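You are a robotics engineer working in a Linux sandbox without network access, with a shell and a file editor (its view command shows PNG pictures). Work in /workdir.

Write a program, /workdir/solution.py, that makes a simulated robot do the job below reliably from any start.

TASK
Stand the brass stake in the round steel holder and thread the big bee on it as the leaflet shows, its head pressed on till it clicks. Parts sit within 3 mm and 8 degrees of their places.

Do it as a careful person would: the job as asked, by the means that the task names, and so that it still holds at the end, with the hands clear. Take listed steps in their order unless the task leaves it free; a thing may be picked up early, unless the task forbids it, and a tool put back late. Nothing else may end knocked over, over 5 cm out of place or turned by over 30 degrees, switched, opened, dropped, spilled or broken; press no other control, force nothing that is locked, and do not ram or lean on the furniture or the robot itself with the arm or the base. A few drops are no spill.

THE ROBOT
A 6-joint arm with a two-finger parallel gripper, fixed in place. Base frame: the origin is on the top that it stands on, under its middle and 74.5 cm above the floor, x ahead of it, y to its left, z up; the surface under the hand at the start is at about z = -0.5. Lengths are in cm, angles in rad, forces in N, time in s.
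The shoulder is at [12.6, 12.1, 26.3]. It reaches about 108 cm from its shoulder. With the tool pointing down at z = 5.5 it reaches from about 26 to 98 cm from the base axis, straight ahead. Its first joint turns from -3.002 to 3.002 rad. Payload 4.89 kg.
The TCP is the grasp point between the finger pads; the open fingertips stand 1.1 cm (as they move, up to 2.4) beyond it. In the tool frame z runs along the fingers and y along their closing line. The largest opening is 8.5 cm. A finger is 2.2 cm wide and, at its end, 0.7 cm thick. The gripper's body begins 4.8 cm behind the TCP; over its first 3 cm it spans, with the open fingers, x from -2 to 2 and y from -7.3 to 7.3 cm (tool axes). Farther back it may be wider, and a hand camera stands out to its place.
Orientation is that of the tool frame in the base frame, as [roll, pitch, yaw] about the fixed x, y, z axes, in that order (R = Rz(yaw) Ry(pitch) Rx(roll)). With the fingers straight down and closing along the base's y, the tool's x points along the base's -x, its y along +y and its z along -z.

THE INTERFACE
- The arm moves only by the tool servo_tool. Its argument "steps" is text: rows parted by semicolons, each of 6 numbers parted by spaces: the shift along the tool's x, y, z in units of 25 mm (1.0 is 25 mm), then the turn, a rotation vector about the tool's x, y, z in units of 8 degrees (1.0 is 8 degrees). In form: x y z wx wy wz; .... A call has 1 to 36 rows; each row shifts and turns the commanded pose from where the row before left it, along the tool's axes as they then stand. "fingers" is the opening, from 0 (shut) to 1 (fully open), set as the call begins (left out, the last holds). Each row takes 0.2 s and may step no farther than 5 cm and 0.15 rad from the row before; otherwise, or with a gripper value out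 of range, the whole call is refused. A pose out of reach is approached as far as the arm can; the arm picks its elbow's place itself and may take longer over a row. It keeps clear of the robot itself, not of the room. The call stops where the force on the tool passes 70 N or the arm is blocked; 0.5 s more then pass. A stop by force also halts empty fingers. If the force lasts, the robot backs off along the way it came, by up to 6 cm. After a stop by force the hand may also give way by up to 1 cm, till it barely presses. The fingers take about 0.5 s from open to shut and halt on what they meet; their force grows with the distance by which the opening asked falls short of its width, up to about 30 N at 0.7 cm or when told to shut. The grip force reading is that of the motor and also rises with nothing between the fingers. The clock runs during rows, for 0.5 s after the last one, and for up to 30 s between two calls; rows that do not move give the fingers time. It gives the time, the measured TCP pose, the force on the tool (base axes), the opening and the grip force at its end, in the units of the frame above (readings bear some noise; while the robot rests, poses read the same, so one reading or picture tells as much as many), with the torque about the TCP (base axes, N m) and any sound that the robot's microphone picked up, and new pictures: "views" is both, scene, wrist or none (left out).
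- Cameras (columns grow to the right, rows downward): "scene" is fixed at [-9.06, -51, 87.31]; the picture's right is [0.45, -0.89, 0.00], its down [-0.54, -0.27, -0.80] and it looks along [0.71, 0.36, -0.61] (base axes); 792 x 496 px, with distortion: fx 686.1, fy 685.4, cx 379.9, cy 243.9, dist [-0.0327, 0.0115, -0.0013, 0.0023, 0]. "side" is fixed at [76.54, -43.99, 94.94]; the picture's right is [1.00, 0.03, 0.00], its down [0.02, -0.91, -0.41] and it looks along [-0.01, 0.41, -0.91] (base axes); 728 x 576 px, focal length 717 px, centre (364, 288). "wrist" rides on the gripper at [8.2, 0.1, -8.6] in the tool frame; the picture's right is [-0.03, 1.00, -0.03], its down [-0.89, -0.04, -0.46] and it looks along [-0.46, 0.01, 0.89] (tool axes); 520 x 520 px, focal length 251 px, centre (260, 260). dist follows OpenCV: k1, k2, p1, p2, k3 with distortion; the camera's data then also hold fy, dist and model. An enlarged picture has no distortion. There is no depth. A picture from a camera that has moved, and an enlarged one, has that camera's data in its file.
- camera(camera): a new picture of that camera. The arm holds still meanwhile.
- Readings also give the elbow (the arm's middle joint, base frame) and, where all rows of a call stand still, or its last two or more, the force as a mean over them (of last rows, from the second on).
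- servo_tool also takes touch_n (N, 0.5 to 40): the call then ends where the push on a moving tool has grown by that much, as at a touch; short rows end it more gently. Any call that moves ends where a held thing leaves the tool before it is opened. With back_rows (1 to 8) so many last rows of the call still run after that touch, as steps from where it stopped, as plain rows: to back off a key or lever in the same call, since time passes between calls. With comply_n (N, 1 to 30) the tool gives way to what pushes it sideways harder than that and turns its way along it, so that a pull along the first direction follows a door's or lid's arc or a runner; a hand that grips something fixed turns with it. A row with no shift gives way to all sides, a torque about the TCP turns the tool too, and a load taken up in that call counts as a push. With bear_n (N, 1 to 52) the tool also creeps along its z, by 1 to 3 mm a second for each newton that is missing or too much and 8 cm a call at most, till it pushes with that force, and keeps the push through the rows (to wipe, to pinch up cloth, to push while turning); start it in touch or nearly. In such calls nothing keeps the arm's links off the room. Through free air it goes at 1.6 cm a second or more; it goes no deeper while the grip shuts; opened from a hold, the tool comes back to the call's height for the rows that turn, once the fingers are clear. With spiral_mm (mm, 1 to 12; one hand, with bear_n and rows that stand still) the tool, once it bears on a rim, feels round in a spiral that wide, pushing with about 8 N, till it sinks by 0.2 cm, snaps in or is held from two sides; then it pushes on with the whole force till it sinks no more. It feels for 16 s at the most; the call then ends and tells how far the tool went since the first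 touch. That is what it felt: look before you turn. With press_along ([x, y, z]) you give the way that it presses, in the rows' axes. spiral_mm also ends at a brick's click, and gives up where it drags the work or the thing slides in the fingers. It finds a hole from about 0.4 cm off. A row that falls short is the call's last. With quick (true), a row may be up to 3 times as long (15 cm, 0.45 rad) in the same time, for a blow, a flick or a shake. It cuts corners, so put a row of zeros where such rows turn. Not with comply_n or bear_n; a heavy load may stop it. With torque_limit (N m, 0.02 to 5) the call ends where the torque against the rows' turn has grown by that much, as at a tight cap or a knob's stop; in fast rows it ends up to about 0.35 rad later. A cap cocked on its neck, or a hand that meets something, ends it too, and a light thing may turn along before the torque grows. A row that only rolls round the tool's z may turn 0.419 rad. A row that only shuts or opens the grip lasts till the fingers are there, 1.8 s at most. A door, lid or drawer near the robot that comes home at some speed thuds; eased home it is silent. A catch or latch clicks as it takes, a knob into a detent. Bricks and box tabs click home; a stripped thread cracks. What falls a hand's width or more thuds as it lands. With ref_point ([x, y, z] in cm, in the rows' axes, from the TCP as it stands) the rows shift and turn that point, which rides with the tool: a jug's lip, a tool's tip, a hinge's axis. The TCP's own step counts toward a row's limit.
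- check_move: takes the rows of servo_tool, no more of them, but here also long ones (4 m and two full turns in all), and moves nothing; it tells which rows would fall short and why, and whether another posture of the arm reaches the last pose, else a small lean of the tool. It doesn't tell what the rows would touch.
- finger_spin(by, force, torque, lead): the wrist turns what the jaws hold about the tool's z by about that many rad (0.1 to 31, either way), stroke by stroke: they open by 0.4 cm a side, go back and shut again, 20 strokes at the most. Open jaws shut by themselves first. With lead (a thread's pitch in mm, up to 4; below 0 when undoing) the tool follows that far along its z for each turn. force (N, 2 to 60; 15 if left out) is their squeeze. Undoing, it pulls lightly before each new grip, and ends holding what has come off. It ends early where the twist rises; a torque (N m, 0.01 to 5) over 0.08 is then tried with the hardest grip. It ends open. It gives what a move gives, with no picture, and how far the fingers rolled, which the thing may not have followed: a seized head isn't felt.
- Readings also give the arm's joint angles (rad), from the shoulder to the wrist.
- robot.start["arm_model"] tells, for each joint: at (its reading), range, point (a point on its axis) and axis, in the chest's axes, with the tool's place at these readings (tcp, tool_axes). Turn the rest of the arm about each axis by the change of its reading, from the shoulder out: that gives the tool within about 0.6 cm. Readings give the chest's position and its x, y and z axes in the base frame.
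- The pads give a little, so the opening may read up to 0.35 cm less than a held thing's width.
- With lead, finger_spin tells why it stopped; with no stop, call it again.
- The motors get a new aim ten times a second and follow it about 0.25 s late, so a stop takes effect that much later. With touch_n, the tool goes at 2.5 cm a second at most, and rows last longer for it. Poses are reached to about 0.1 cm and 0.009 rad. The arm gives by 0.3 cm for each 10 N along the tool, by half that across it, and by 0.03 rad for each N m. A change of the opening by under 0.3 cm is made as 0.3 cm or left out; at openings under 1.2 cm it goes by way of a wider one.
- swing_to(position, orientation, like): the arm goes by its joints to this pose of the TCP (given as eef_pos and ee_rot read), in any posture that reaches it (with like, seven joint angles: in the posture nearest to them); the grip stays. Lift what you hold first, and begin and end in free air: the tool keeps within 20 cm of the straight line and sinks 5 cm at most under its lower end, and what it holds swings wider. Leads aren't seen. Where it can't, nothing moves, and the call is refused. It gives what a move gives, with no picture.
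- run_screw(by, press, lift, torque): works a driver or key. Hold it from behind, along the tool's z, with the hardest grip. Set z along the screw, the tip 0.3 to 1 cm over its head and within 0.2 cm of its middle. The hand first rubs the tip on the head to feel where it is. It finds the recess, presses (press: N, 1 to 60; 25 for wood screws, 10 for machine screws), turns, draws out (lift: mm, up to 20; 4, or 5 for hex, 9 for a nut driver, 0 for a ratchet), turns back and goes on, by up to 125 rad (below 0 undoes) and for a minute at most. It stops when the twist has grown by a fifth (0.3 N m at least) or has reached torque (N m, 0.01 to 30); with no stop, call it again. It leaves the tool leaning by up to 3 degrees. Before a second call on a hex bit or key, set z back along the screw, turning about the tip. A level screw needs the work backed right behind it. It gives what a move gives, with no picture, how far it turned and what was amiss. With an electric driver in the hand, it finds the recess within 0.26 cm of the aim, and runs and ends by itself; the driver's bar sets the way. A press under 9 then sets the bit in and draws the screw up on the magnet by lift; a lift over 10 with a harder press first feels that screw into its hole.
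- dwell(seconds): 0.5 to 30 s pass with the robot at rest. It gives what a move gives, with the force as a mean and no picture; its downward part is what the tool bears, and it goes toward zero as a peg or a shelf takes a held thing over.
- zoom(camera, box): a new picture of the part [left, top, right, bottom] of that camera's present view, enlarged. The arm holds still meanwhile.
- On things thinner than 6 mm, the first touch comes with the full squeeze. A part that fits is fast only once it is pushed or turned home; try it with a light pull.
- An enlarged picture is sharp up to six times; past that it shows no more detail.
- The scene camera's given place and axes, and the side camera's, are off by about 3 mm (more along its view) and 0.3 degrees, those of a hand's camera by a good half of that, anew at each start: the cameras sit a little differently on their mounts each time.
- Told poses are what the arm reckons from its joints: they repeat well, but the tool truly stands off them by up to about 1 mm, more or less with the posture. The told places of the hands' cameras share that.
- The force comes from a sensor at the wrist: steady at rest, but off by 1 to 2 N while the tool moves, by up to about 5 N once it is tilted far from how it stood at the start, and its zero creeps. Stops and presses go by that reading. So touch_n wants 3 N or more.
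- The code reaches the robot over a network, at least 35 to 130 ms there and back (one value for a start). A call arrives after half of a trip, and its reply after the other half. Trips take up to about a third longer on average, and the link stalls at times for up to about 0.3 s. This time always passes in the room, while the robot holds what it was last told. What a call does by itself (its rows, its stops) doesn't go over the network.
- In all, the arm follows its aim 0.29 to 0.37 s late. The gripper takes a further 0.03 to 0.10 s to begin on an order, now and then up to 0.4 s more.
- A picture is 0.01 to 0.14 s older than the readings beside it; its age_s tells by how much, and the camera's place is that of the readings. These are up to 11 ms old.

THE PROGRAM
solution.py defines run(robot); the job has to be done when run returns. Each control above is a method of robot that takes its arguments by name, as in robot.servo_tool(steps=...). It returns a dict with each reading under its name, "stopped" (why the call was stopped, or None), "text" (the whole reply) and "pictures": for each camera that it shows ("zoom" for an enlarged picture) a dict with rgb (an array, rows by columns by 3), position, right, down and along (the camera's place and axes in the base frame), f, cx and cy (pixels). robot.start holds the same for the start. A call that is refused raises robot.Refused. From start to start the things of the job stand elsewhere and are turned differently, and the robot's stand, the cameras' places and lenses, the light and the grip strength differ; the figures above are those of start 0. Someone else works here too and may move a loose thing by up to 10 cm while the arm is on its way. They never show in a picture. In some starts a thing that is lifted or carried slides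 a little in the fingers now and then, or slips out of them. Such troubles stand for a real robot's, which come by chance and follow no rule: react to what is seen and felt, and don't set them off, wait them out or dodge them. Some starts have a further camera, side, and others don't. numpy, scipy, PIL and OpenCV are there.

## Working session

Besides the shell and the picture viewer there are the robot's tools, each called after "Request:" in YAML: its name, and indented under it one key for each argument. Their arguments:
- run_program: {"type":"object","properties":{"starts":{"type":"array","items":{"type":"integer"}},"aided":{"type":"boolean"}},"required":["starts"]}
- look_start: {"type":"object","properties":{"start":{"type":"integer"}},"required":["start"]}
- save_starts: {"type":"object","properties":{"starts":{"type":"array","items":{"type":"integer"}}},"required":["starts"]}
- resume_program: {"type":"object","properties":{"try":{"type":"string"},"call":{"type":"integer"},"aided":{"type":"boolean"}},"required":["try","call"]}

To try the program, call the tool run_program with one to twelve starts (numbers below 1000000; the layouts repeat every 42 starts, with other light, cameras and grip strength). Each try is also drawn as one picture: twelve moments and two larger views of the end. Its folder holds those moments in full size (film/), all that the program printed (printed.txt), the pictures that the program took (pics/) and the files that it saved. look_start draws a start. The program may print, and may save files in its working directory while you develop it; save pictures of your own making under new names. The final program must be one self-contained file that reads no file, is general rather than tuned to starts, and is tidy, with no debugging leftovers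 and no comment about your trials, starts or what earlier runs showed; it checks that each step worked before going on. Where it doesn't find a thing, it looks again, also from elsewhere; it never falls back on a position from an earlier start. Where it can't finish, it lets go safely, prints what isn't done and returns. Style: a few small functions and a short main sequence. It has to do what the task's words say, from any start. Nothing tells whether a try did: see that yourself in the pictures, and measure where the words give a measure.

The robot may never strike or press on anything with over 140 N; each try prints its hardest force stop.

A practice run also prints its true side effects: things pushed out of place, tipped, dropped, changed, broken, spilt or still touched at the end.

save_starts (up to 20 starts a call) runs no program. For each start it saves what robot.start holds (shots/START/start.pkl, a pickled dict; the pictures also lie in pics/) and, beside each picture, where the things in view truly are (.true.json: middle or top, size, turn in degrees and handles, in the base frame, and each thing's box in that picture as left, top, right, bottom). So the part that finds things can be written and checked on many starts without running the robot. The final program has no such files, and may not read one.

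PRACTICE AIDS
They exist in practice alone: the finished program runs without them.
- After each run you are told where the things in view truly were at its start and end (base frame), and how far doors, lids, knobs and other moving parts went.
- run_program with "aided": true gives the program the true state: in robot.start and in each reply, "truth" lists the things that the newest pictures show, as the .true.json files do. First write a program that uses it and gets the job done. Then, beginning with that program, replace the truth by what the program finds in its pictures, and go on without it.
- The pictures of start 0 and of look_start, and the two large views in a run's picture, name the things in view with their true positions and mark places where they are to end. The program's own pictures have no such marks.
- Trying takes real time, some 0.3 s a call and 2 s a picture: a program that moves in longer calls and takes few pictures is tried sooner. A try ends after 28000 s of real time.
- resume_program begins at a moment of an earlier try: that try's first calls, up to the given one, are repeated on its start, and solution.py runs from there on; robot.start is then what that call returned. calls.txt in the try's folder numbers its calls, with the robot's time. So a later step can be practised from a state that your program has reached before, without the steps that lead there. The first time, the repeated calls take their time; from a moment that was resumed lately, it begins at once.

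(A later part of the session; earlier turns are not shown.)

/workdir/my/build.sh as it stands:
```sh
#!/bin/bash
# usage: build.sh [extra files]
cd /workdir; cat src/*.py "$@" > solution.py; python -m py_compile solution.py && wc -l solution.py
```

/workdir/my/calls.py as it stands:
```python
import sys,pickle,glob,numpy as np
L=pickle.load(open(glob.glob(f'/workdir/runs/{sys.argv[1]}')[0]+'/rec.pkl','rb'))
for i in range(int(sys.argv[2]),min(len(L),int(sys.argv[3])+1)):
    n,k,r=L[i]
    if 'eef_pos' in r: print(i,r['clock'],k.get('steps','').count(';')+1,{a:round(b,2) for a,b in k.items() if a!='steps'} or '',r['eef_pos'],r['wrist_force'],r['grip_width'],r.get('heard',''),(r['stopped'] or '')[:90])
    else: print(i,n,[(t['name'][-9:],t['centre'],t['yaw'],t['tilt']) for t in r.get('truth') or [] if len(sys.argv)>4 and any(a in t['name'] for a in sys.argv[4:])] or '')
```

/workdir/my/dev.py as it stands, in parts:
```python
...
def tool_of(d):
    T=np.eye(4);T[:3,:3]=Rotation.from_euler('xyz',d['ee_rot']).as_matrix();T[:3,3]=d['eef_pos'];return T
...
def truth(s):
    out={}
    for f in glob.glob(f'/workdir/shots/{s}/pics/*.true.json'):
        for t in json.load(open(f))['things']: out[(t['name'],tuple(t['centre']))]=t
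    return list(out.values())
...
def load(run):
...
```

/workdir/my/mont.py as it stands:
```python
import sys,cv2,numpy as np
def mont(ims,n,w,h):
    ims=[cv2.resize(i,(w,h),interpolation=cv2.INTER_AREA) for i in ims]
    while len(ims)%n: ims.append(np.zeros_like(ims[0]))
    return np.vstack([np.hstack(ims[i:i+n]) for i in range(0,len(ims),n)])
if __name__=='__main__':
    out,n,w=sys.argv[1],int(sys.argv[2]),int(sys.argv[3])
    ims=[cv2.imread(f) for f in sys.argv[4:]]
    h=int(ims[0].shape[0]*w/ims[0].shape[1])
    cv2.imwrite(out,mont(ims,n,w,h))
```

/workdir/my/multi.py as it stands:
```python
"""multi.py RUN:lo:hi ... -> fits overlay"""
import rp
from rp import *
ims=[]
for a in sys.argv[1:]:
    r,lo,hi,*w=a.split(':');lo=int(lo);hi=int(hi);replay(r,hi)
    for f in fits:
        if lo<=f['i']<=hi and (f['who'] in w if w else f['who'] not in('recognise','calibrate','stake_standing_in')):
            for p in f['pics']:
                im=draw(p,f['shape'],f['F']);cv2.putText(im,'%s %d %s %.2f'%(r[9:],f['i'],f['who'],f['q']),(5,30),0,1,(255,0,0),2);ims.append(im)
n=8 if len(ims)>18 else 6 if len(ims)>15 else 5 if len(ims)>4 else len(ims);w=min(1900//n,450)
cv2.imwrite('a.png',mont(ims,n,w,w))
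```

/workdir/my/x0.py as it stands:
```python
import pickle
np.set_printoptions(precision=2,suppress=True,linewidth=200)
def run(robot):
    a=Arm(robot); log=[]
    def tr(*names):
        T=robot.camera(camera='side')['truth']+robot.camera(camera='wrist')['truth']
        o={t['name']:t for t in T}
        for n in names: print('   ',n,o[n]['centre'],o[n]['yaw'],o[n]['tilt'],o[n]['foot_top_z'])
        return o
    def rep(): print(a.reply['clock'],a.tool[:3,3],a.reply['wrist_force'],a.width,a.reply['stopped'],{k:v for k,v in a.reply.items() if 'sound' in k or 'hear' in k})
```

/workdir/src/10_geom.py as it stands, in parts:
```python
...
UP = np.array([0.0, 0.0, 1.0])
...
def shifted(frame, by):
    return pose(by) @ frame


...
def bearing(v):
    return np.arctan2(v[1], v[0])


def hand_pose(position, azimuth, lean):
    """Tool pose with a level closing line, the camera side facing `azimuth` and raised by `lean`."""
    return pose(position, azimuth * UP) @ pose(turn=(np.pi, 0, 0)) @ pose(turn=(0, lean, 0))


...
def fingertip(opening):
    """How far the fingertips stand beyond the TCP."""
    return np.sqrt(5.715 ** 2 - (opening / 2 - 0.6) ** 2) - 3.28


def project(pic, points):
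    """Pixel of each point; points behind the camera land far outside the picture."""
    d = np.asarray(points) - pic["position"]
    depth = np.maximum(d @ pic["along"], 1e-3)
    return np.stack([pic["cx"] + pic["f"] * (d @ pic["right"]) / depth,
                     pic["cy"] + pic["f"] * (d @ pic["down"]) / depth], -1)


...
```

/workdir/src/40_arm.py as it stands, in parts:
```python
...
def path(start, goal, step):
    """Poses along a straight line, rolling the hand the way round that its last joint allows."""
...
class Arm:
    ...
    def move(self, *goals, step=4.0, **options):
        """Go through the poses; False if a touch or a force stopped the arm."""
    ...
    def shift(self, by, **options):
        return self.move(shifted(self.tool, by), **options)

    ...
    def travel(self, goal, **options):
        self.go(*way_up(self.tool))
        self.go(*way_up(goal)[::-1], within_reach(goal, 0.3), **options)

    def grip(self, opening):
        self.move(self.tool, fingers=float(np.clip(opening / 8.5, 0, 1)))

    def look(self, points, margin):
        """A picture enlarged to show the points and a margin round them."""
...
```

```bash
cd /workdir/my && python err.py '015_*' 2>&1 | grep -E '==|look head|top head|top wings' | cut -c1-120; python multi.py 015_start3:189:203:look_again:sight_held 015_start8:188:202:look_again:sight_held 015_start9:216:230:look_again:sight_held 015_start6:275:289:look_again:sight_held >/dev/null
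```

```text
== 015_start13
== 015_start3
166    top wings -0.00 0.02 0.06 tilt 3/2 yaw 40(+0) q0.65 
179    top wings 0.02 0.03 -0.01 tilt 3/2 yaw 40(+0) q0.73 
191 look head -0.07 -0.02 -0.03 tilt 90/90 yaw 154(+1) q0.83 
219    top head 0.04 -0.03 -0.06 tilt 2/2 yaw 31(+9) q0.61 
== 015_start4
== 015_start6
252    top wings -0.06 0.00 0.02 tilt 2/2 yaw 6(+0) q0.68 
265    top wings -0.05 0.02 0.02 tilt 2/2 yaw 6(+0) q0.66 
277 look head 0.06 0.12 -0.00 tilt 90/90 yaw -53(+0) q0.78 
306    top head 0.06 -0.22 -0.32 tilt 3/5 yaw 7(-0) q0.36 
== 015_start8
165    top wings 0.01 0.06 0.09 tilt 3/2 yaw 30(-0) q0.77 
178    top wings 0.03 0.05 0.06 tilt 3/2 yaw 30(-0) q0.73 
190 look head 0.03 0.05 0.19 tilt 90/90 yaw -41(+1) q0.78 
219    top head 0.03 0.05 0.05 tilt 2/2 yaw 13(+17) q0.53 
== 015_start9
161    top wings 0.07 0.05 0.01 tilt 3/2 yaw 40(-1) q0.68 
206    top wings 0.09 0.01 0.06 tilt 3/2 yaw 40(-1) q0.70 
218 look head 0.00 -0.01 0.03 tilt 90/90 yaw -52(+0) q0.79 
```

View /workdir/my/a.png

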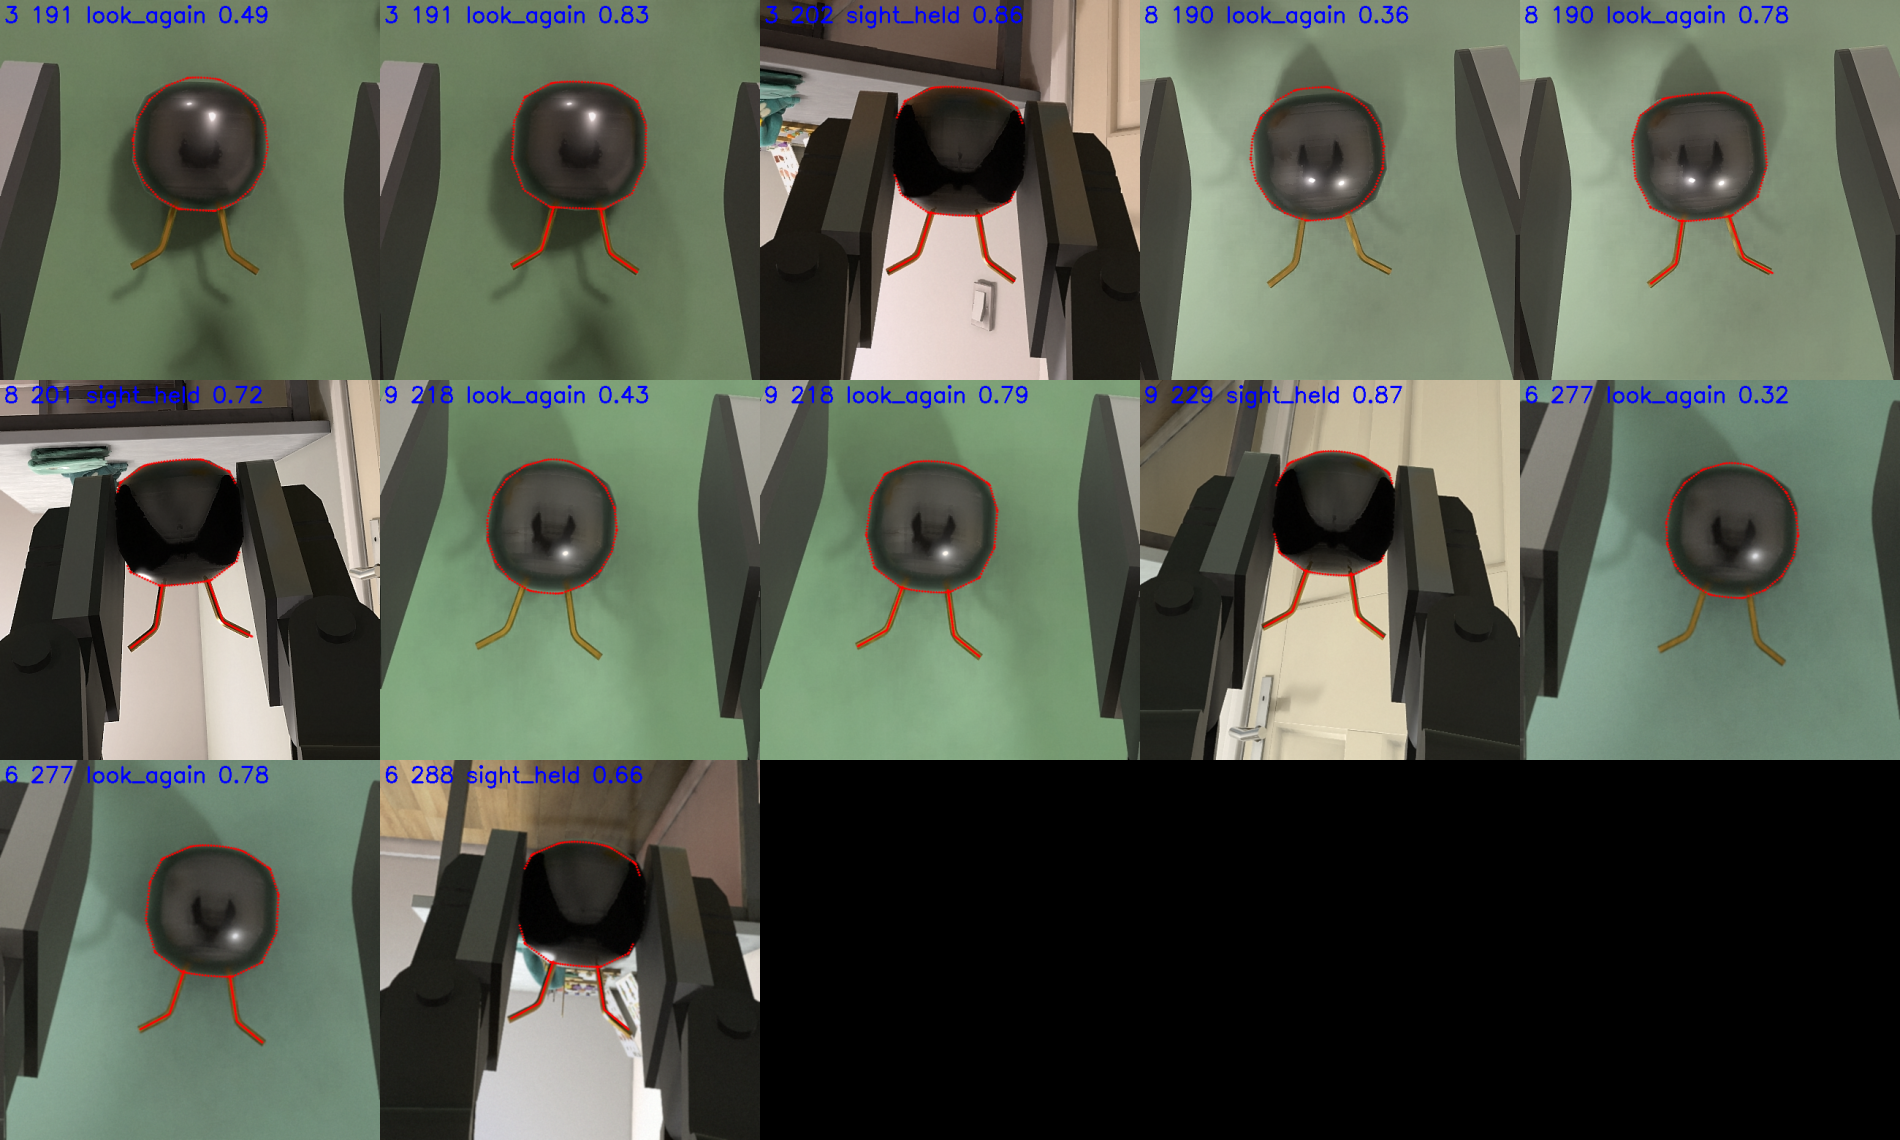

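```bash
cd /workdir/my && python calls.py 015_start9 226 250 head stake | cut -c1-220; echo; python calls.py 015_start8 199 214 head stake| cut -c1-220; echo; python calls.py 015_start6 286 306 head stake| cut -c1-220
```

```text
226 zoom [('ass stake', [70.8, 6.0, 8.2], -23.0, 2), ('bee head', [75.1, 7.0, 22.2], 30.0, 2), ('take rest', [84.1, 4.4, 1.1], -25.0, 0)]
227 296.5 4  [67.51, 4.18, 23.15] [-0.8, 0.7, -0.3] 2.41  
228 zoom [('ass stake', [70.8, 6.0, 8.2], -23.0, 2), ('bee head', [68.1, 3.1, 22.3], 30.0, 2), ('take rest', [84.1, 4.4, 1.1], -25.0, 0)]
229 zoom [('ass stake', [70.8, 6.0, 8.2], -23.0, 2), ('bee head', [68.2, 3.1, 22.3], 30.0, 2), ('take rest', [84.1, 4.4, 1.1], -25.0, 0)]
230 298.3 4  [70.36, 6.65, 19.11] [-1.5, 0.4, -0.2] 2.41  
231 299.7 2 {'touch_n': 4} [70.36, 6.79, 18.42] [-1.7, 0.7, 1.1] 2.41  stopped in row 2: the force on the tool changed by as much as was asked; the commanded pos
232 300.8 2  [70.36, 6.81, 18.38] [-1.2, 0.5, 3.7] 2.41  
233 301.8 2  [70.36, 6.82, 18.34] [-1.3, 0.1, 5.1] 2.41  
234 302.9 2  [70.38, 6.85, 18.3] [-1.5, -0.3, 7.8] 2.41  
235 304.0 2  [70.35, 6.84, 18.26] [-1.4, 0.7, 9.6] 2.41  
236 305.1 2  [70.39, 6.81, 18.15] [-1.5, 0.7, 10.0] 2.41  
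237 306.1 2  [70.39, 6.8, 18.09] [-1.1, 0.6, 12.7] 2.41  
238 307.2 2  [70.39, 6.82, 18.0] [-1.1, 0.4, 14.1] 2.41  
239 308.3 2  [70.38, 6.85, 17.88] [-1.3, 1.0, 14.1] 2.41  
240 309.4 2  [70.39, 6.84, 17.65] [-1.1, 1.1, 13.9] 2.41  
241 310.4 2  [70.38, 6.85, 17.5] [-1.1, 0.9, 14.3] 2.41  
242 311.5 2  [70.37, 6.85, 17.35] [-1.5, 1.4, 14.3] 2.37  
243 312.6 2  [70.38, 6.86, 17.32] [-1.7, 1.1, 16.5] 2.37  
244 313.7 2  [70.39, 6.87, 17.31] [-1.6, 1.2, 19.3] 2.37  
245 314.7 2  [70.44, 6.93, 17.29] [-1.6, 1.1, 23.4] 2.37  
246 315.8 2  [70.41, 6.92, 17.28] [-1.6, 1.0, 25.3] 2.37  
247 316.9 2  [70.45, 6.93, 17.24] [-1.7, 1.0, 27.2] 2.37  
248 317.9 2  [70.45, 6.93, 17.19] [-1.7, 1.2, 30.4] 2.37  
249 319.0 2  [70.46, 6.95, 17.15] [-1.9, 1.2, 32.8] 2.41  
250 320.1 2  [70.48, 6.99, 17.12] [-2.1, 1.5, 34.8] 2.41  

199 291.2 3  [77.02, 28.45, 23.16] [-1.5, -1.0, -1.3] 2.35  
200 zoom [('ass stake', [80.5, 28.7, 8.0], 62.0, 2), ('bee head', [77.6, 27.0, 22.4], 11.0, 2), ('take rest', [91.1, 26.1, 0.9], 7.0, 0)]
201 zoom [('ass stake', [80.5, 28.7, 8.0], 62.0, 2), ('bee head', [77.6, 27.0, 22.4], 11.0, 2), ('take rest', [91.1, 26.1, 0.9], 7.0, 0)]
202 293.1 4  [80.39, 29.91, 18.98] [-1.6, -0.7, -0.9] 2.35  
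203 294.5 2 {'touch_n': 4} [80.38, 29.91, 18.34] [-1.9, -0.4, -1.4] 2.35  stopped in row 2: the force on the tool changed by as much as was asked; the commanded pos
204 295.6 2  [80.4, 29.94, 18.29] [-1.9, -1.1, 0.7] 2.35  
205 296.8 2  [80.39, 29.96, 18.2] [-1.8, -0.8, 2.1] 2.35  
206 297.9 2  [80.39, 29.97, 18.06] [-2.4, -1.2, 4.0] 2.35  
207 299.1 2  [80.38, 29.97, 17.99] [-2.4, -0.7, 5.7] 2.35  
208 300.2 2  [80.38, 29.96, 17.94] [-2.4, -1.3, 6.7] 2.35  
209 301.3 2  [80.36, 30.01, 17.65] [-2.6, -1.0, 4.7] 2.35 snap 
210 302.4 2  [80.37, 29.98, 17.46] [-2.2, -0.8, 4.4] 2.35  
211 303.6 2  [80.43, 29.96, 17.43] [-2.8, -0.7, 7.5] 2.35  
212 304.7 2  [80.38, 29.96, 17.4] [-2.4, -0.8, 9.6] 2.35  
213 305.8 2  [80.39, 30.01, 17.41] [-2.7, -0.9, 6.7] 2.35  
214 307.9 2 {'fingers': 0.45} [80.32, 30.01, 17.42] [-1.5, -0.8, -1.3] 3.87  

286 365.0 4  [70.69, 28.75, 22.45] [1.1, -0.6, -1.9] 2.35  
287 zoom [('ass stake', [75.2, 29.2, 7.7], 70.0, 2), ('bee head', [71.0, 27.6, 21.9], 5.0, 2), ('take rest', [83.7, 35.3, 0.6], 12.0, 0)]
288 zoom [('ass stake', [75.2, 29.2, 7.7], 70.0, 2), ('bee head', [71.0, 27.6, 21.9], 5.0, 2), ('take rest', [83.7, 35.3, 0.6], 12.0, 0)]
289 366.8 4  [74.33, 30.69, 18.33] [1.6, -0.8, -1.4] 2.35  
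290 368.1 2 {'touch_n': 4} [74.48, 30.63, 17.53] [1.0, -0.8, -2.8] 2.35  stopped in row 2: the force on the tool changed by as much as was asked; the commanded pos
291 369.2 2  [74.48, 30.68, 17.43] [0.7, -0.7, -2.0] 2.35  
292 370.3 2  [74.5, 30.72, 17.42] [0.3, -0.7, 2.4] 2.35  
293 371.4 2  [74.53, 30.77, 17.42] [0.4, -0.7, 3.7] 2.35  
294 372.5 2  [74.51, 30.76, 17.39] [0.3, -0.8, 5.6] 2.35  
295 373.6 2  [74.59, 30.69, 17.3] [0.7, -0.8, 8.5] 2.35  
296 374.7 2  [74.57, 30.63, 16.83] [0.9, -0.7, 1.7] 2.35 snap 
297 375.8 2  [74.58, 30.67, 16.83] [0.6, -0.6, 5.1] 2.35  
298 376.9 2  [74.59, 30.74, 16.8] [0.6, -0.7, 7.1] 2.35  
299 377.9 2  [74.58, 30.75, 16.77] [0.5, -0.3, 10.6] 2.35  
300 379.0 2  [74.57, 30.68, 16.81] [0.6, -0.2, 5.4] 2.35  
301 380.8 2 {'fingers': 0.45} [74.57, 30.69, 16.82] [1.1, -0.7, -1.3] 3.89  
302 381.8 2  [74.32, 30.65, 19.58] [0.6, -1.0, -2.5] 3.89  
303 383.1 3  [78.11, 31.44, 22.69] [0.9, -1.1, -2.0] 3.89  
304 zoom [('ass stake', [75.2, 29.4, 7.7], 69.0, 2), ('bee head', [74.9, 29.6, 16.6], 7.0, 5), ('take rest', [83.7, 35.3, 0.6], 12.0, 0)]
305 384.5 3  [70.61, 28.89, 22.44] [1.2, -0.7, -2.1] 3.89  
306 zoom [('ass stake', [75.2, 29.4, 7.7], 69.0, 2), ('bee head', [74.9, 29.6, 16.6], 7.0, 5), ('take rest', [83.7, 35.3, 0.6], 12.0, 0)]
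```

```bash
cd /workdir/my && cat x0.py > x2.py && cat >> x2.py <<'EOF'
    rep()
    o=tr('brass stake','bee head','barrel bead','round steel holder')
    print(o['brass stake']); print(o['bee head'])
    for cam in ('side','scene'):
        p=robot.camera(camera=cam)['pictures'][cam]
        c=project(p,np.array(o['bee head']['centre'])-UP).astype(int)
        robot.zoom(camera=cam,box=[int(c[0]-40),int(c[1]-40),int(c[0]+40),int(c[1]+40)])
    a.look(np.array(o['bee head']['centre'])-UP,3)
EOF
./build.sh my/x2.py
```

```text
944 solution.py
```

Request:
resume_program:
  try: "015_start9"
  call: 236
  aided: true

```text
start 9: the program ran to its end; ended at 306 s after 8 calls; force stops 0; side effects: bb head is still touched; picture: runs/016_start9/film.png
truly, at the start (base frame, cm): round steel holder middle [70.7, 6.2, 1.3], turned 163.0 degrees; brass stake middle [84.1, 4.6, 8.2], turned -25.0 degrees; tapered tail bead middle [59.2, 14.4, 0.6], turned -48.0 degrees; flat bead middle [92.8, 9.9, 0.1], turned 121.0 degrees; flat bead middle [87.7, 13.5, 0.1], turned -78.0 degrees; flat bead middle [61.9, 9.6, 0.1], turned 38.0 degrees; pair of large wings middle [64.8, -7.2, 0.2], turned -115.0 degrees; barrel bead middle [72.8, -4.0, 0.4], turned -122.0 degrees; bee head middle [84.9, -6.1, 0.8], turned -52.0 degrees; thumb nut middle [53.5, 11.8, 0.3], turned 53.0 degrees; thumb nut middle [53.8, 0.1, 0.3], turned 60.0 degrees; bee leaflet middle [77.0, 28.3, 12.8], turned -2.0 degrees; can strip middle [35.6, 12.5, 0.8], turned 0.0 degrees; cutter die middle [37.1, 2.9, 2.1], turned 9.0 degrees; strip rest middle [35.6, 12.5, 0.2], turned 0.0 degrees; wooden stake rest middle [84.1, 4.4, 1.1], turned -25.0 degrees
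truly, at the end (base frame, cm): round steel holder middle [70.7, 6.2, 1.3], turned 163.0 degrees; brass stake middle [70.9, 5.9, 8.2], turned -23.0 degrees; tapered tail bead middle [70.9, 5.9, 8.1], turned 1.0 degrees; flat bead middle [70.9, 5.8, 9.7], turned 109.0 degrees; flat bead middle [71.0, 5.8, 10.8], turned -156.0 degrees; flat bead middle [71.0, 5.7, 11.9], turned 26.0 degrees; pair of large wings middle [70.5, 6.3, 13.1], turned 39.0 degrees; barrel bead middle [71.1, 5.6, 14.3], turned -114.0 degrees; bee head middle [71.1, 5.7, 17.4], turned 32.0 degrees; wooden stake rest middle [84.1, 4.4, 1.1], turned -25.0 degrees; bee leaflet middle [77.0, 28.3, 12.8], turned -2.0 degrees; thumb nut middle [53.5, 11.8, 0.3], turned 53.0 degrees; thumb nut middle [53.8, 0.1, 0.3], turned 60.0 degrees; cutter die middle [37.1, 2.9, 2.1], turned 9.0 degrees; can strip middle [35.6, 12.5, 0.8], turned 0.0 degrees; strip rest middle [35.6, 12.5, 0.2], turned 0.0 degrees
305.1 [70.37  6.79 18.18] [-1.5, 0.7, 10.0] 2.41 None {}
    brass stake [70.9, 5.9, 8.2] -23.0 3 [0.1, 16.2]
    bee head [71.1, 5.7, 17.4] 32.0 3 [15.6, 19.1]
    barrel bead [71.1, 5.6, 14.3] -114.0 3 [13.4, 15.2]
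    round steel holder [70.7, 6.2, 1.3] 163.0 0 [-0.4, 3.0]
{'name': 'brass stake', 'centre': [70.9, 5.9, 8.2], 'size': [1.2, 1.2, 16.0], 'yaw': -23.0, 'tilt': 3, 'foot_top_z': [0.1, 16.2]}
{'name': 'bee head', 'centre': [71.1, 5.7, 17.4], 'size': [2.4, 2.4, 3.4], 'yaw': 32.0, 'tilt': 3, 'foot_top_z': [15.6, 19.1]}
```

```bash
cd /workdir/my && python -c "
from dev import *
F=sorted(glob.glob('../runs/016_start9/pics/*zoom.png'))[-3:];print(F)
cv2.imwrite('a.png',mont([cv2.imread(f) for f in F],3,560,560))"
```

```text
['../runs/016_start9/pics/276_zoom.png', '../runs/016_start9/pics/278_zoom.png', '../runs/016_start9/pics/279_zoom.png']
```

View /workdir/my/a.png

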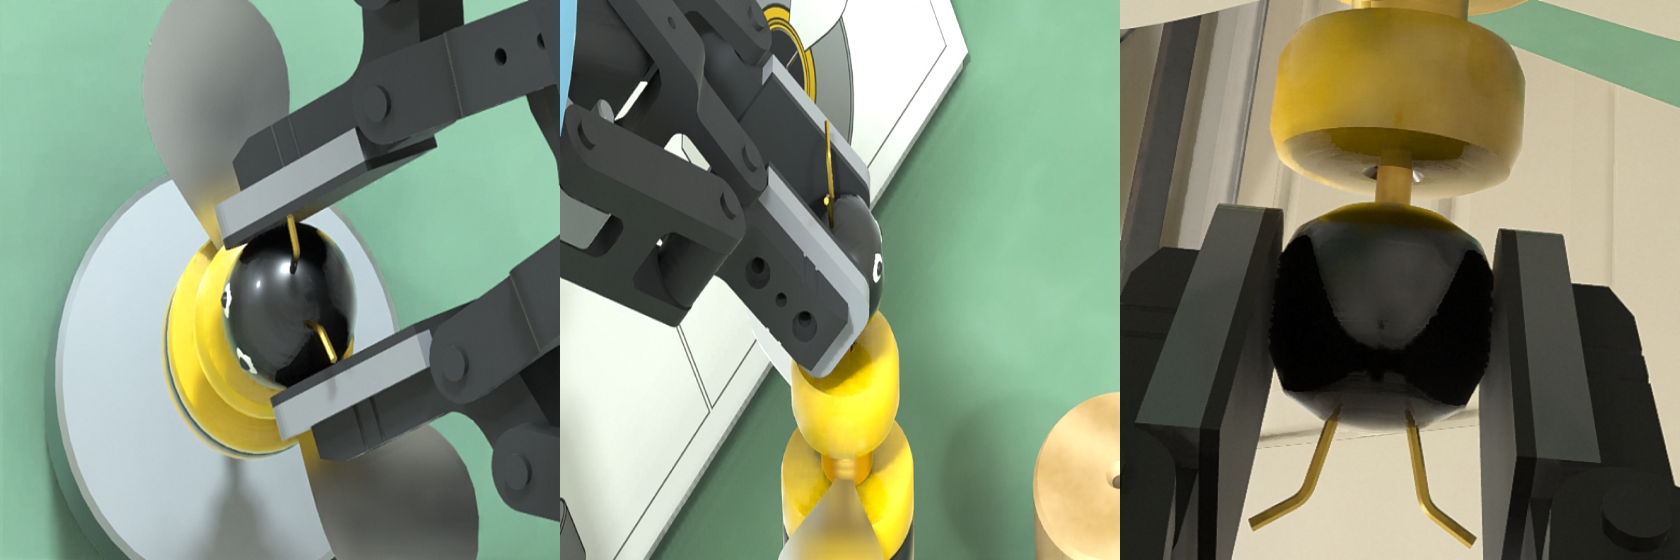

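```bash
cd /workdir/my && cat x0.py > x2.py && cat >> x2.py <<'EOF'
    rep()
    o=tr('bee head');c=np.array(o['bee head']['centre'])-UP
    a.shift(-0.25*UP);rep();tr('bee head');a.look(c,3)
    a.shift(0.2*UP);rep();tr('bee head');a.look(c,3)
    a.shift(0.2*UP);rep();tr('bee head');a.look(c,3)
    a.grip(3.0);rep();tr('bee head');a.look(c,3)
    a.grip(5);rep();robot.dwell(seconds=2);tr('bee head');a.look(c,3)
EOF
./build.sh my/x2.py
```

```text
943 solution.py
```

Request:
resume_program:
  try: "015_start9"
  call: 236
  aided: true

```text
start 9: the program ran to its end; ended at 316 s after 24 calls; force stops 0; side effects: none; picture: runs/017_start9/film.png
truly, at the start (base frame, cm): round steel holder middle [70.7, 6.2, 1.3], turned 163.0 degrees; brass stake middle [84.1, 4.6, 8.2], turned -25.0 degrees; tapered tail bead middle [59.2, 14.4, 0.6], turned -48.0 degrees; flat bead middle [92.8, 9.9, 0.1], turned 121.0 degrees; flat bead middle [87.7, 13.5, 0.1], turned -78.0 degrees; flat bead middle [61.9, 9.6, 0.1], turned 38.0 degrees; pair of large wings middle [64.8, -7.2, 0.2], turned -115.0 degrees; barrel bead middle [72.8, -4.0, 0.4], turned -122.0 degrees; bee head middle [84.9, -6.1, 0.8], turned -52.0 degrees; thumb nut middle [53.5, 11.8, 0.3], turned 53.0 degrees; thumb nut middle [53.8, 0.1, 0.3], turned 60.0 degrees; bee leaflet middle [77.0, 28.3, 12.8], turned -2.0 degrees; can strip middle [35.6, 12.5, 0.8], turned 0.0 degrees; cutter die middle [37.1, 2.9, 2.1], turned 9.0 degrees; strip rest middle [35.6, 12.5, 0.2], turned 0.0 degrees; wooden stake rest middle [84.1, 4.4, 1.1], turned -25.0 degrees
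truly, at the end (base frame, cm): round steel holder middle [70.7, 6.2, 1.3], turned 163.0 degrees; brass stake middle [70.8, 6.0, 8.2], turned -23.0 degrees; tapered tail bead middle [70.8, 5.9, 8.2], turned 0.0 degrees; flat bead middle [70.8, 5.9, 9.7], turned 109.0 degrees; flat bead middle [70.9, 5.9, 10.8], turned -156.0 degrees; flat bead middle [70.9, 5.8, 11.9], turned 26.0 degrees; pair of large wings middle [70.4, 6.4, 13.1], turned 39.0 degrees; barrel bead middle [70.9, 5.7, 14.3], turned -114.0 degrees; bee head middle [70.9, 5.9, 17.4], turned 32.0 degrees; wooden stake rest middle [84.1, 4.4, 1.1], turned -25.0 degrees; bee leaflet middle [77.0, 28.3, 12.8], turned -2.0 degrees; thumb nut middle [53.5, 11.8, 0.3], turned 53.0 degrees; thumb nut middle [53.8, 0.1, 0.3], turned 60.0 degrees; cutter die middle [37.1, 2.9, 2.1], turned 9.0 degrees; can strip middle [35.6, 12.5, 0.8], turned 0.0 degrees; strip rest middle [35.6, 12.5, 0.2], turned 0.0 degrees
305.1 [70.37  6.79 18.18] [-1.5, 0.7, 10.0] 2.41 None {}
    bee head [71.1, 5.7, 17.4] 32.0 3 [15.6, 19.1]
306.4 [70.38  6.8  18.07] [-1.5, 0.2, 13.1] 2.41 None {}
    bee head [71.1, 5.7, 17.3] 32.0 3 [15.6, 19.1]
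307.8 [70.35  6.8  18.08] [-1.4, 1.1, 9.9] 2.41 None {}
    bee head [71.0, 5.7, 17.3] 32.0 3 [15.6, 19.1]
309.2 [70.38  6.83 18.09] [-1.6, 0.6, 6.0] 2.41 None {}
    bee head [71.1, 5.7, 17.3] 32.0 3 [15.6, 19.1]
311.1 [70.36  6.84 18.11] [-1.5, 0.4, -0.7] 3.0 None {}
    bee head [70.9, 5.9, 17.4] 32.0 7 [15.6, 19.2]
312.7 [70.36  6.84 18.11] [-1.3, 0.5, -0.8] 5.01 None {}
    bee head [70.9, 5.9, 17.4] 32.0 7 [15.6, 19.2]
```

```bash
cd /workdir/my && cat > last.py <<'EOF'
from dev import *
d=sorted(glob.glob('../runs/'+sys.argv[1]))[-1];n=int(sys.argv[2])
F=sorted(glob.glob(d+'/pics/*zoom.png'),key=lambda f:int(os.path.basename(f).split('_')[0]))[-n:]
k=min(n,6);w=min(1800//k,500)
cv2.imwrite('a.png',mont([cv2.imread(f) for f in F],k,w,w))
EOF
python last.py '017*' 5
```

```text
(no output)
```

View /workdir/my/a.png

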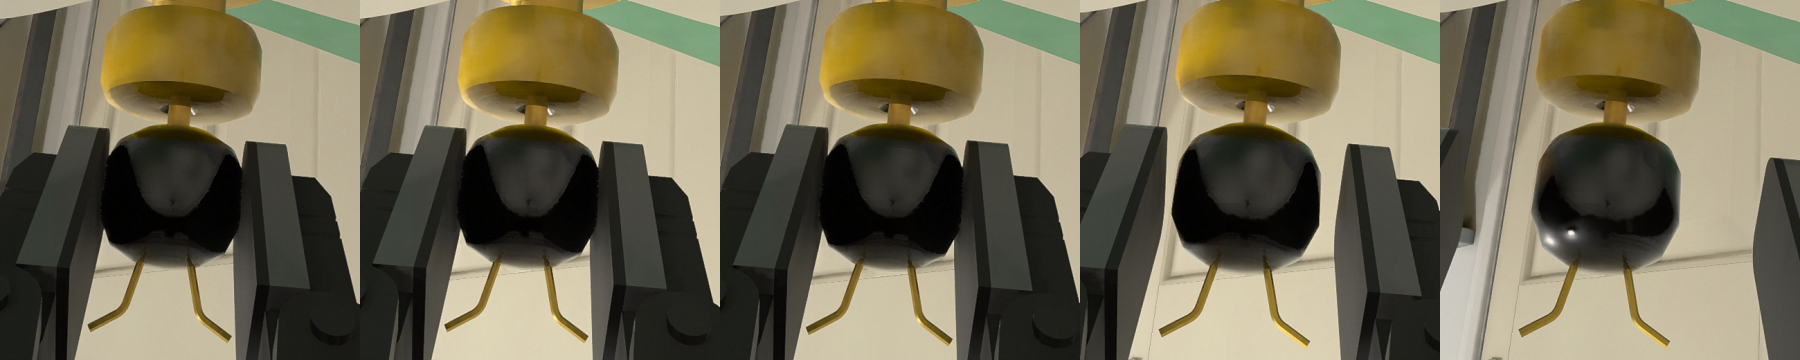

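```bash
cd /workdir/my && python - <<'EOF'
from dev import *
for r,i in (('015_start3',202),('015_start6',288),('015_start8',201),('015_start9',229)):
    L=pickle.load(open(f'../runs/{r}/rec.pkl','rb'));T=tool_of(L[i-2][2]);t=[t for t in L[i][2]['truth'] if 'bee head' in t['name']][0]
    print(r,t['yaw'],np.degrees(bearing(T[:3,1])),np.degrees(bearing(-T[:3,1])))
D=[]
for s in range(42):
    t=[t for t in truth(s) if 'steel holder' in t['name']][0];D.append((round(float(norm(np.array(t['centre'][:2])-[6,0]))),s))
print(sorted(D))
EOF
cat x0.py > x2.py && cat >> x2.py <<'EOF'
    a.shift(-0.25*UP);a.shift(0.4*UP);a.grip(4);a.shift(4*UP)
    o=tr('bee head','barrel bead');c=np.array(o['bee head']['centre'])
    g=hand_pose(c+(0.45+fingertip(1))*UP,np.radians(32+180),0)
    a.travel(shifted(g,2*UP),fingers=1/8.5);rep();a.look(c,3)
    a.move(shifted(g,-1*UP),touch_n=4);rep();tr('bee head');a.look(c,3)
    for i in range(14):
        a.shift(-0.15*UP);rep()
        if a.reply['wrist_force'][2]>35:break
        if i%3==2: tr('bee head');a.look(c,3)
    a.shift(4*UP);tr('bee head','barrel bead');a.look(c,3)
EOF
./build.sh my/x2.py
```

```text
015_start3 31.0 30.04266758988408 -149.95733241011592
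015_start6 5.0 16.080442313146023 -163.91955768685398
015_start8 11.0 22.2911932167943 -157.70880678320572
015_start9 30.0 29.53434498930466 -150.46565501069534
[(55, 3), (61, 10), (62, 18), (62, 33), (63, 19), (63, 39), (65, 9), (66, 31), (66, 40), (67, 37), (68, 1), (68, 17), (69, 28), (70, 0), (70, 29), (70, 35), (71, 16), (71, 24), (72, 2), (72, 30), (73, 11), (73, 26), (75, 6), (76, 12), (77, 4), (77, 38), (78, 22), (78, 23), (78, 32), (79, 15), (80, 8), (80, 36), (81, 14), (81, 20), (84, 5), (84, 13), (89, 25), (91, 34), (94, 27), (95, 21), (96, 41), (100, 7)]
946 solution.py
```

Request:
resume_program:
  try: "015_start9"
  call: 236
  aided: true

```text
start 9: the program ran to its end; ended at 337 s after 44 calls; force stops 0; side effects: none; picture: runs/018_start9/film.png
truly, at the start (base frame, cm): round steel holder middle [70.7, 6.2, 1.3], turned 163.0 degrees; brass stake middle [84.1, 4.6, 8.2], turned -25.0 degrees; tapered tail bead middle [59.2, 14.4, 0.6], turned -48.0 degrees; flat bead middle [92.8, 9.9, 0.1], turned 121.0 degrees; flat bead middle [87.7, 13.5, 0.1], turned -78.0 degrees; flat bead middle [61.9, 9.6, 0.1], turned 38.0 degrees; pair of large wings middle [64.8, -7.2, 0.2], turned -115.0 degrees; barrel bead middle [72.8, -4.0, 0.4], turned -122.0 degrees; bee head middle [84.9, -6.1, 0.8], turned -52.0 degrees; thumb nut middle [53.5, 11.8, 0.3], turned 53.0 degrees; thumb nut middle [53.8, 0.1, 0.3], turned 60.0 degrees; bee leaflet middle [77.0, 28.3, 12.8], turned -2.0 degrees; can strip middle [35.6, 12.5, 0.8], turned 0.0 degrees; cutter die middle [37.1, 2.9, 2.1], turned 9.0 degrees; strip rest middle [35.6, 12.5, 0.2], turned 0.0 degrees; wooden stake rest middle [84.1, 4.4, 1.1], turned -25.0 degrees
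truly, at the end (base frame, cm): round steel holder middle [70.7, 6.2, 1.3], turned 163.0 degrees; brass stake middle [70.7, 6.0, 8.2], turned -22.0 degrees; tapered tail bead middle [70.8, 6.0, 8.2], turned 1.0 degrees; flat bead middle [70.7, 5.9, 9.7], turned 110.0 degrees; flat bead middle [70.7, 5.9, 10.8], turned -155.0 degrees; flat bead middle [70.8, 5.9, 11.9], turned 27.0 degrees; pair of large wings middle [70.2, 6.5, 13.1], turned 40.0 degrees; barrel bead middle [70.8, 5.8, 14.3], turned -113.0 degrees; bee head middle [70.8, 5.7, 16.8], turned 32.0 degrees; wooden stake rest middle [84.1, 4.4, 1.1], turned -25.0 degrees; bee leaflet middle [77.0, 28.3, 12.8], turned -2.0 degrees; thumb nut middle [53.8, 0.1, 0.3], turned 60.0 degrees; thumb nut middle [53.5, 11.8, 0.3], turned 53.0 degrees; cutter die middle [37.1, 2.9, 2.1], turned 9.0 degrees; can strip middle [35.6, 12.5, 0.8], turned 0.0 degrees; strip rest middle [35.6, 12.5, 0.2], turned 0.0 degrees
    bee head [70.9, 5.9, 17.4] 32.0 7 [15.6, 19.2]
    barrel bead [70.9, 5.7, 14.3] -114.0 2 [13.5, 15.2]
316.4 [70.89  5.86 22.3 ] [-0.1, -0.5, 0.4] 1.0 None {}
318.4 [70.93  5.87 20.18] [-0.1, -0.5, 0.5] 1.0 stopped in row 1: the force on the tool changed by as much as was asked; the commanded pose now lies on the row's line, as far along as the tool got {}
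    bee head [70.9, 5.9, 17.4] 32.0 4 [15.6, 19.2]
319.8 [70.85  5.9  20.17] [-0.4, -0.1, 3.9] 1.0 None {}
320.9 [70.89  5.88 20.15] [-0.2, -0.4, 5.9] 1.0 None {}
321.9 [70.95  5.89 20.16] [-0.2, -0.6, 7.8] 1.04 None {}
    bee head [70.9, 5.9, 17.4] 32.0 4 [15.6, 19.2]
323.3 [70.91  5.89 20.07] [-0.1, -0.5, 11.0] 1.04 None {}
324.4 [71.02  5.88 20.05] [-0.2, -0.9, 11.6] 1.04 None {}
325.4 [70.97  5.9  20.  ] [-0.3, -0.9, 15.2] 1.04 None {}
    bee head [71.0, 6.0, 17.3] 32.0 3 [15.5, 19.1]
326.8 [70.92  5.93 19.55] [0.0, -0.5, 10.2] 1.04 None {'heard': 'snap'}
327.9 [70.9   5.89 19.54] [-0.2, -0.3, 12.5] 1.04 None {}
329.0 [70.99  5.88 19.51] [-0.2, -0.4, 14.4] 1.04 None {}
    bee head [71.0, 5.9, 16.8] 32.0 2 [15.1, 18.5]
330.3 [70.97  5.92 19.5 ] [-0.3, -0.2, 16.4] 1.04 None {}
331.4 [71.04  5.86 19.47] [-0.4, 0.1, 20.2] 1.08 None {}
333.1 [71.07  5.87 19.47] [-0.1, -0.3, 23.4] 0.85 None {}
    bee head [71.1, 5.8, 16.8] 32.0 0 [15.1, 18.5]
334.4 [71.07  5.83 19.46] [0.0, -0.2, 25.4] 0.85 None {}
335.5 [71.06  5.86 19.46] [0.1, -0.4, 29.1] 0.85 None {}
    bee head [70.8, 5.7, 16.8] 32.0 1 [15.1, 18.5]
    barrel bead [70.8, 5.8, 14.3] -113.0 1 [13.5, 15.2]
```

```bash
cd /workdir/my && python last.py '018*' 6
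```

```text
(no output)
```

View /workdir/my/a.png

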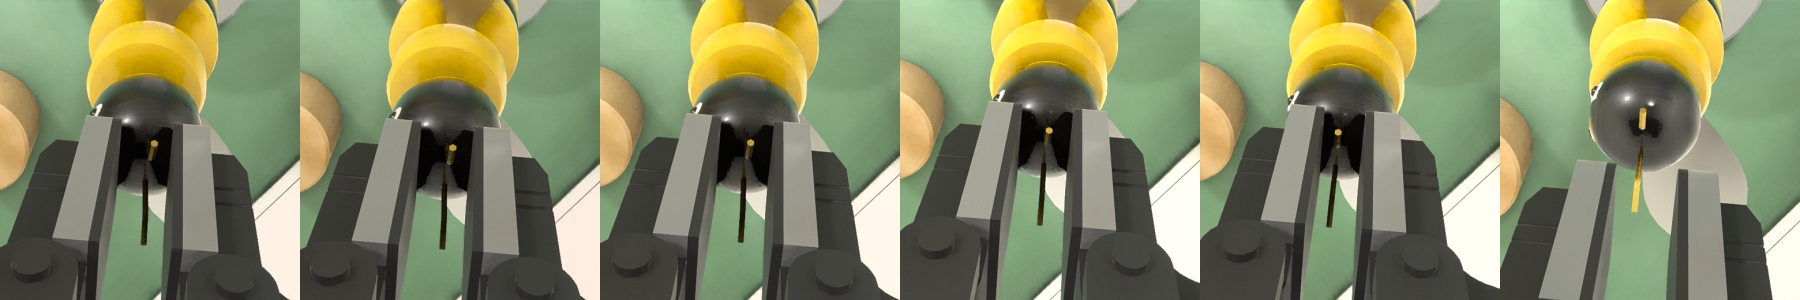

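```bash
cd /workdir/my && python multi.py 015_start13:44:60 015_start4:88:99 015_start6:45:48 >/dev/null; python - <<'EOF'
from dev import *
print([(s,t['tilt'],round(t['foot_top_z'][1]-t['foot_top_z'][0],1)) for s in range(42) for t in truth(s) if 'bee head' in t['name']])
EOF
python calls.py 015_start13 44 54 stake holder| cut -c1-200
```

```text
[(0, 90, 2.4), (1, 90, 2.8), (2, 90, 2.4), (3, 90, 2.4), (4, 90, 2.4), (5, 90, 2.4), (6, 90, 2.4), (7, 90, 2.4), (8, 90, 2.8), (9, 90, 2.4), (10, 90, 2.4), (11, 90, 2.4), (12, 0, 3.4), (13, 90, 2.4), (14, 90, 2.4), (15, 90, 2.4), (16, 90, 2.9), (17, 90, 2.9), (18, 90, 2.8), (19, 90, 2.4), (20, 90, 2.4), (21, 90, 2.4), (22, 90, 2.8), (23, 90, 2.4), (24, 90, 2.4), (25, 90, 2.4), (26, 90, 2.4), (27, 90, 2.4), (28, 90, 2.4), (29, 90, 2.9), (30, 90, 2.4), (31, 90, 2.4), (32, 90, 2.4), (33, 90, 2.9), (34, 90, 2.4), (35, 90, 2.8), (36, 90, 2.8), (37, 90, 2.4), (38, 90, 2.4), (39, 90, 2.4), (40, 90, 2.4), (41, 90, 2.4)]
44 54.4 9  [88.11, -19.09, 19.29] [-0.2, -0.5, 0.8] 0.4  
45 zoom [('el holder', [88.3, -18.9, 1.1], -99.0, 0), ('ass stake', [88.1, -19.1, 12.7], -49.0, 0), ('take rest', [92.4, -5.0, 0.9], -7.0, 0)]
46 zoom [('el holder', [88.3, -18.9, 1.1], -99.0, 0), ('ass stake', [88.1, -19.0, 12.7], -49.0, 0), ('take rest', [92.4, -5.0, 0.9], -7.0, 0)]
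47 56.3 3  [88.84, -19.23, 17.77] [-0.7, -0.3, -0.1] 0.4  
48 57.6 2 {'touch_n': 4} [88.84, -19.24, 17.36] [-0.6, -0.5, 0.6] 0.4  stopped in row 1: the force on the tool changed by as much as was asked; the commanded pos
49 58.8 2  [88.86, -19.22, 18.91] [-0.7, -0.5, -0.4] 0.4  
50 zoom [('el holder', [88.3, -18.9, 1.1], -99.0, 0), ('ass stake', [88.3, -19.0, 12.4], -49.0, 5), ('take rest', [92.4, -5.0, 0.9], -7.0, 0)]
```

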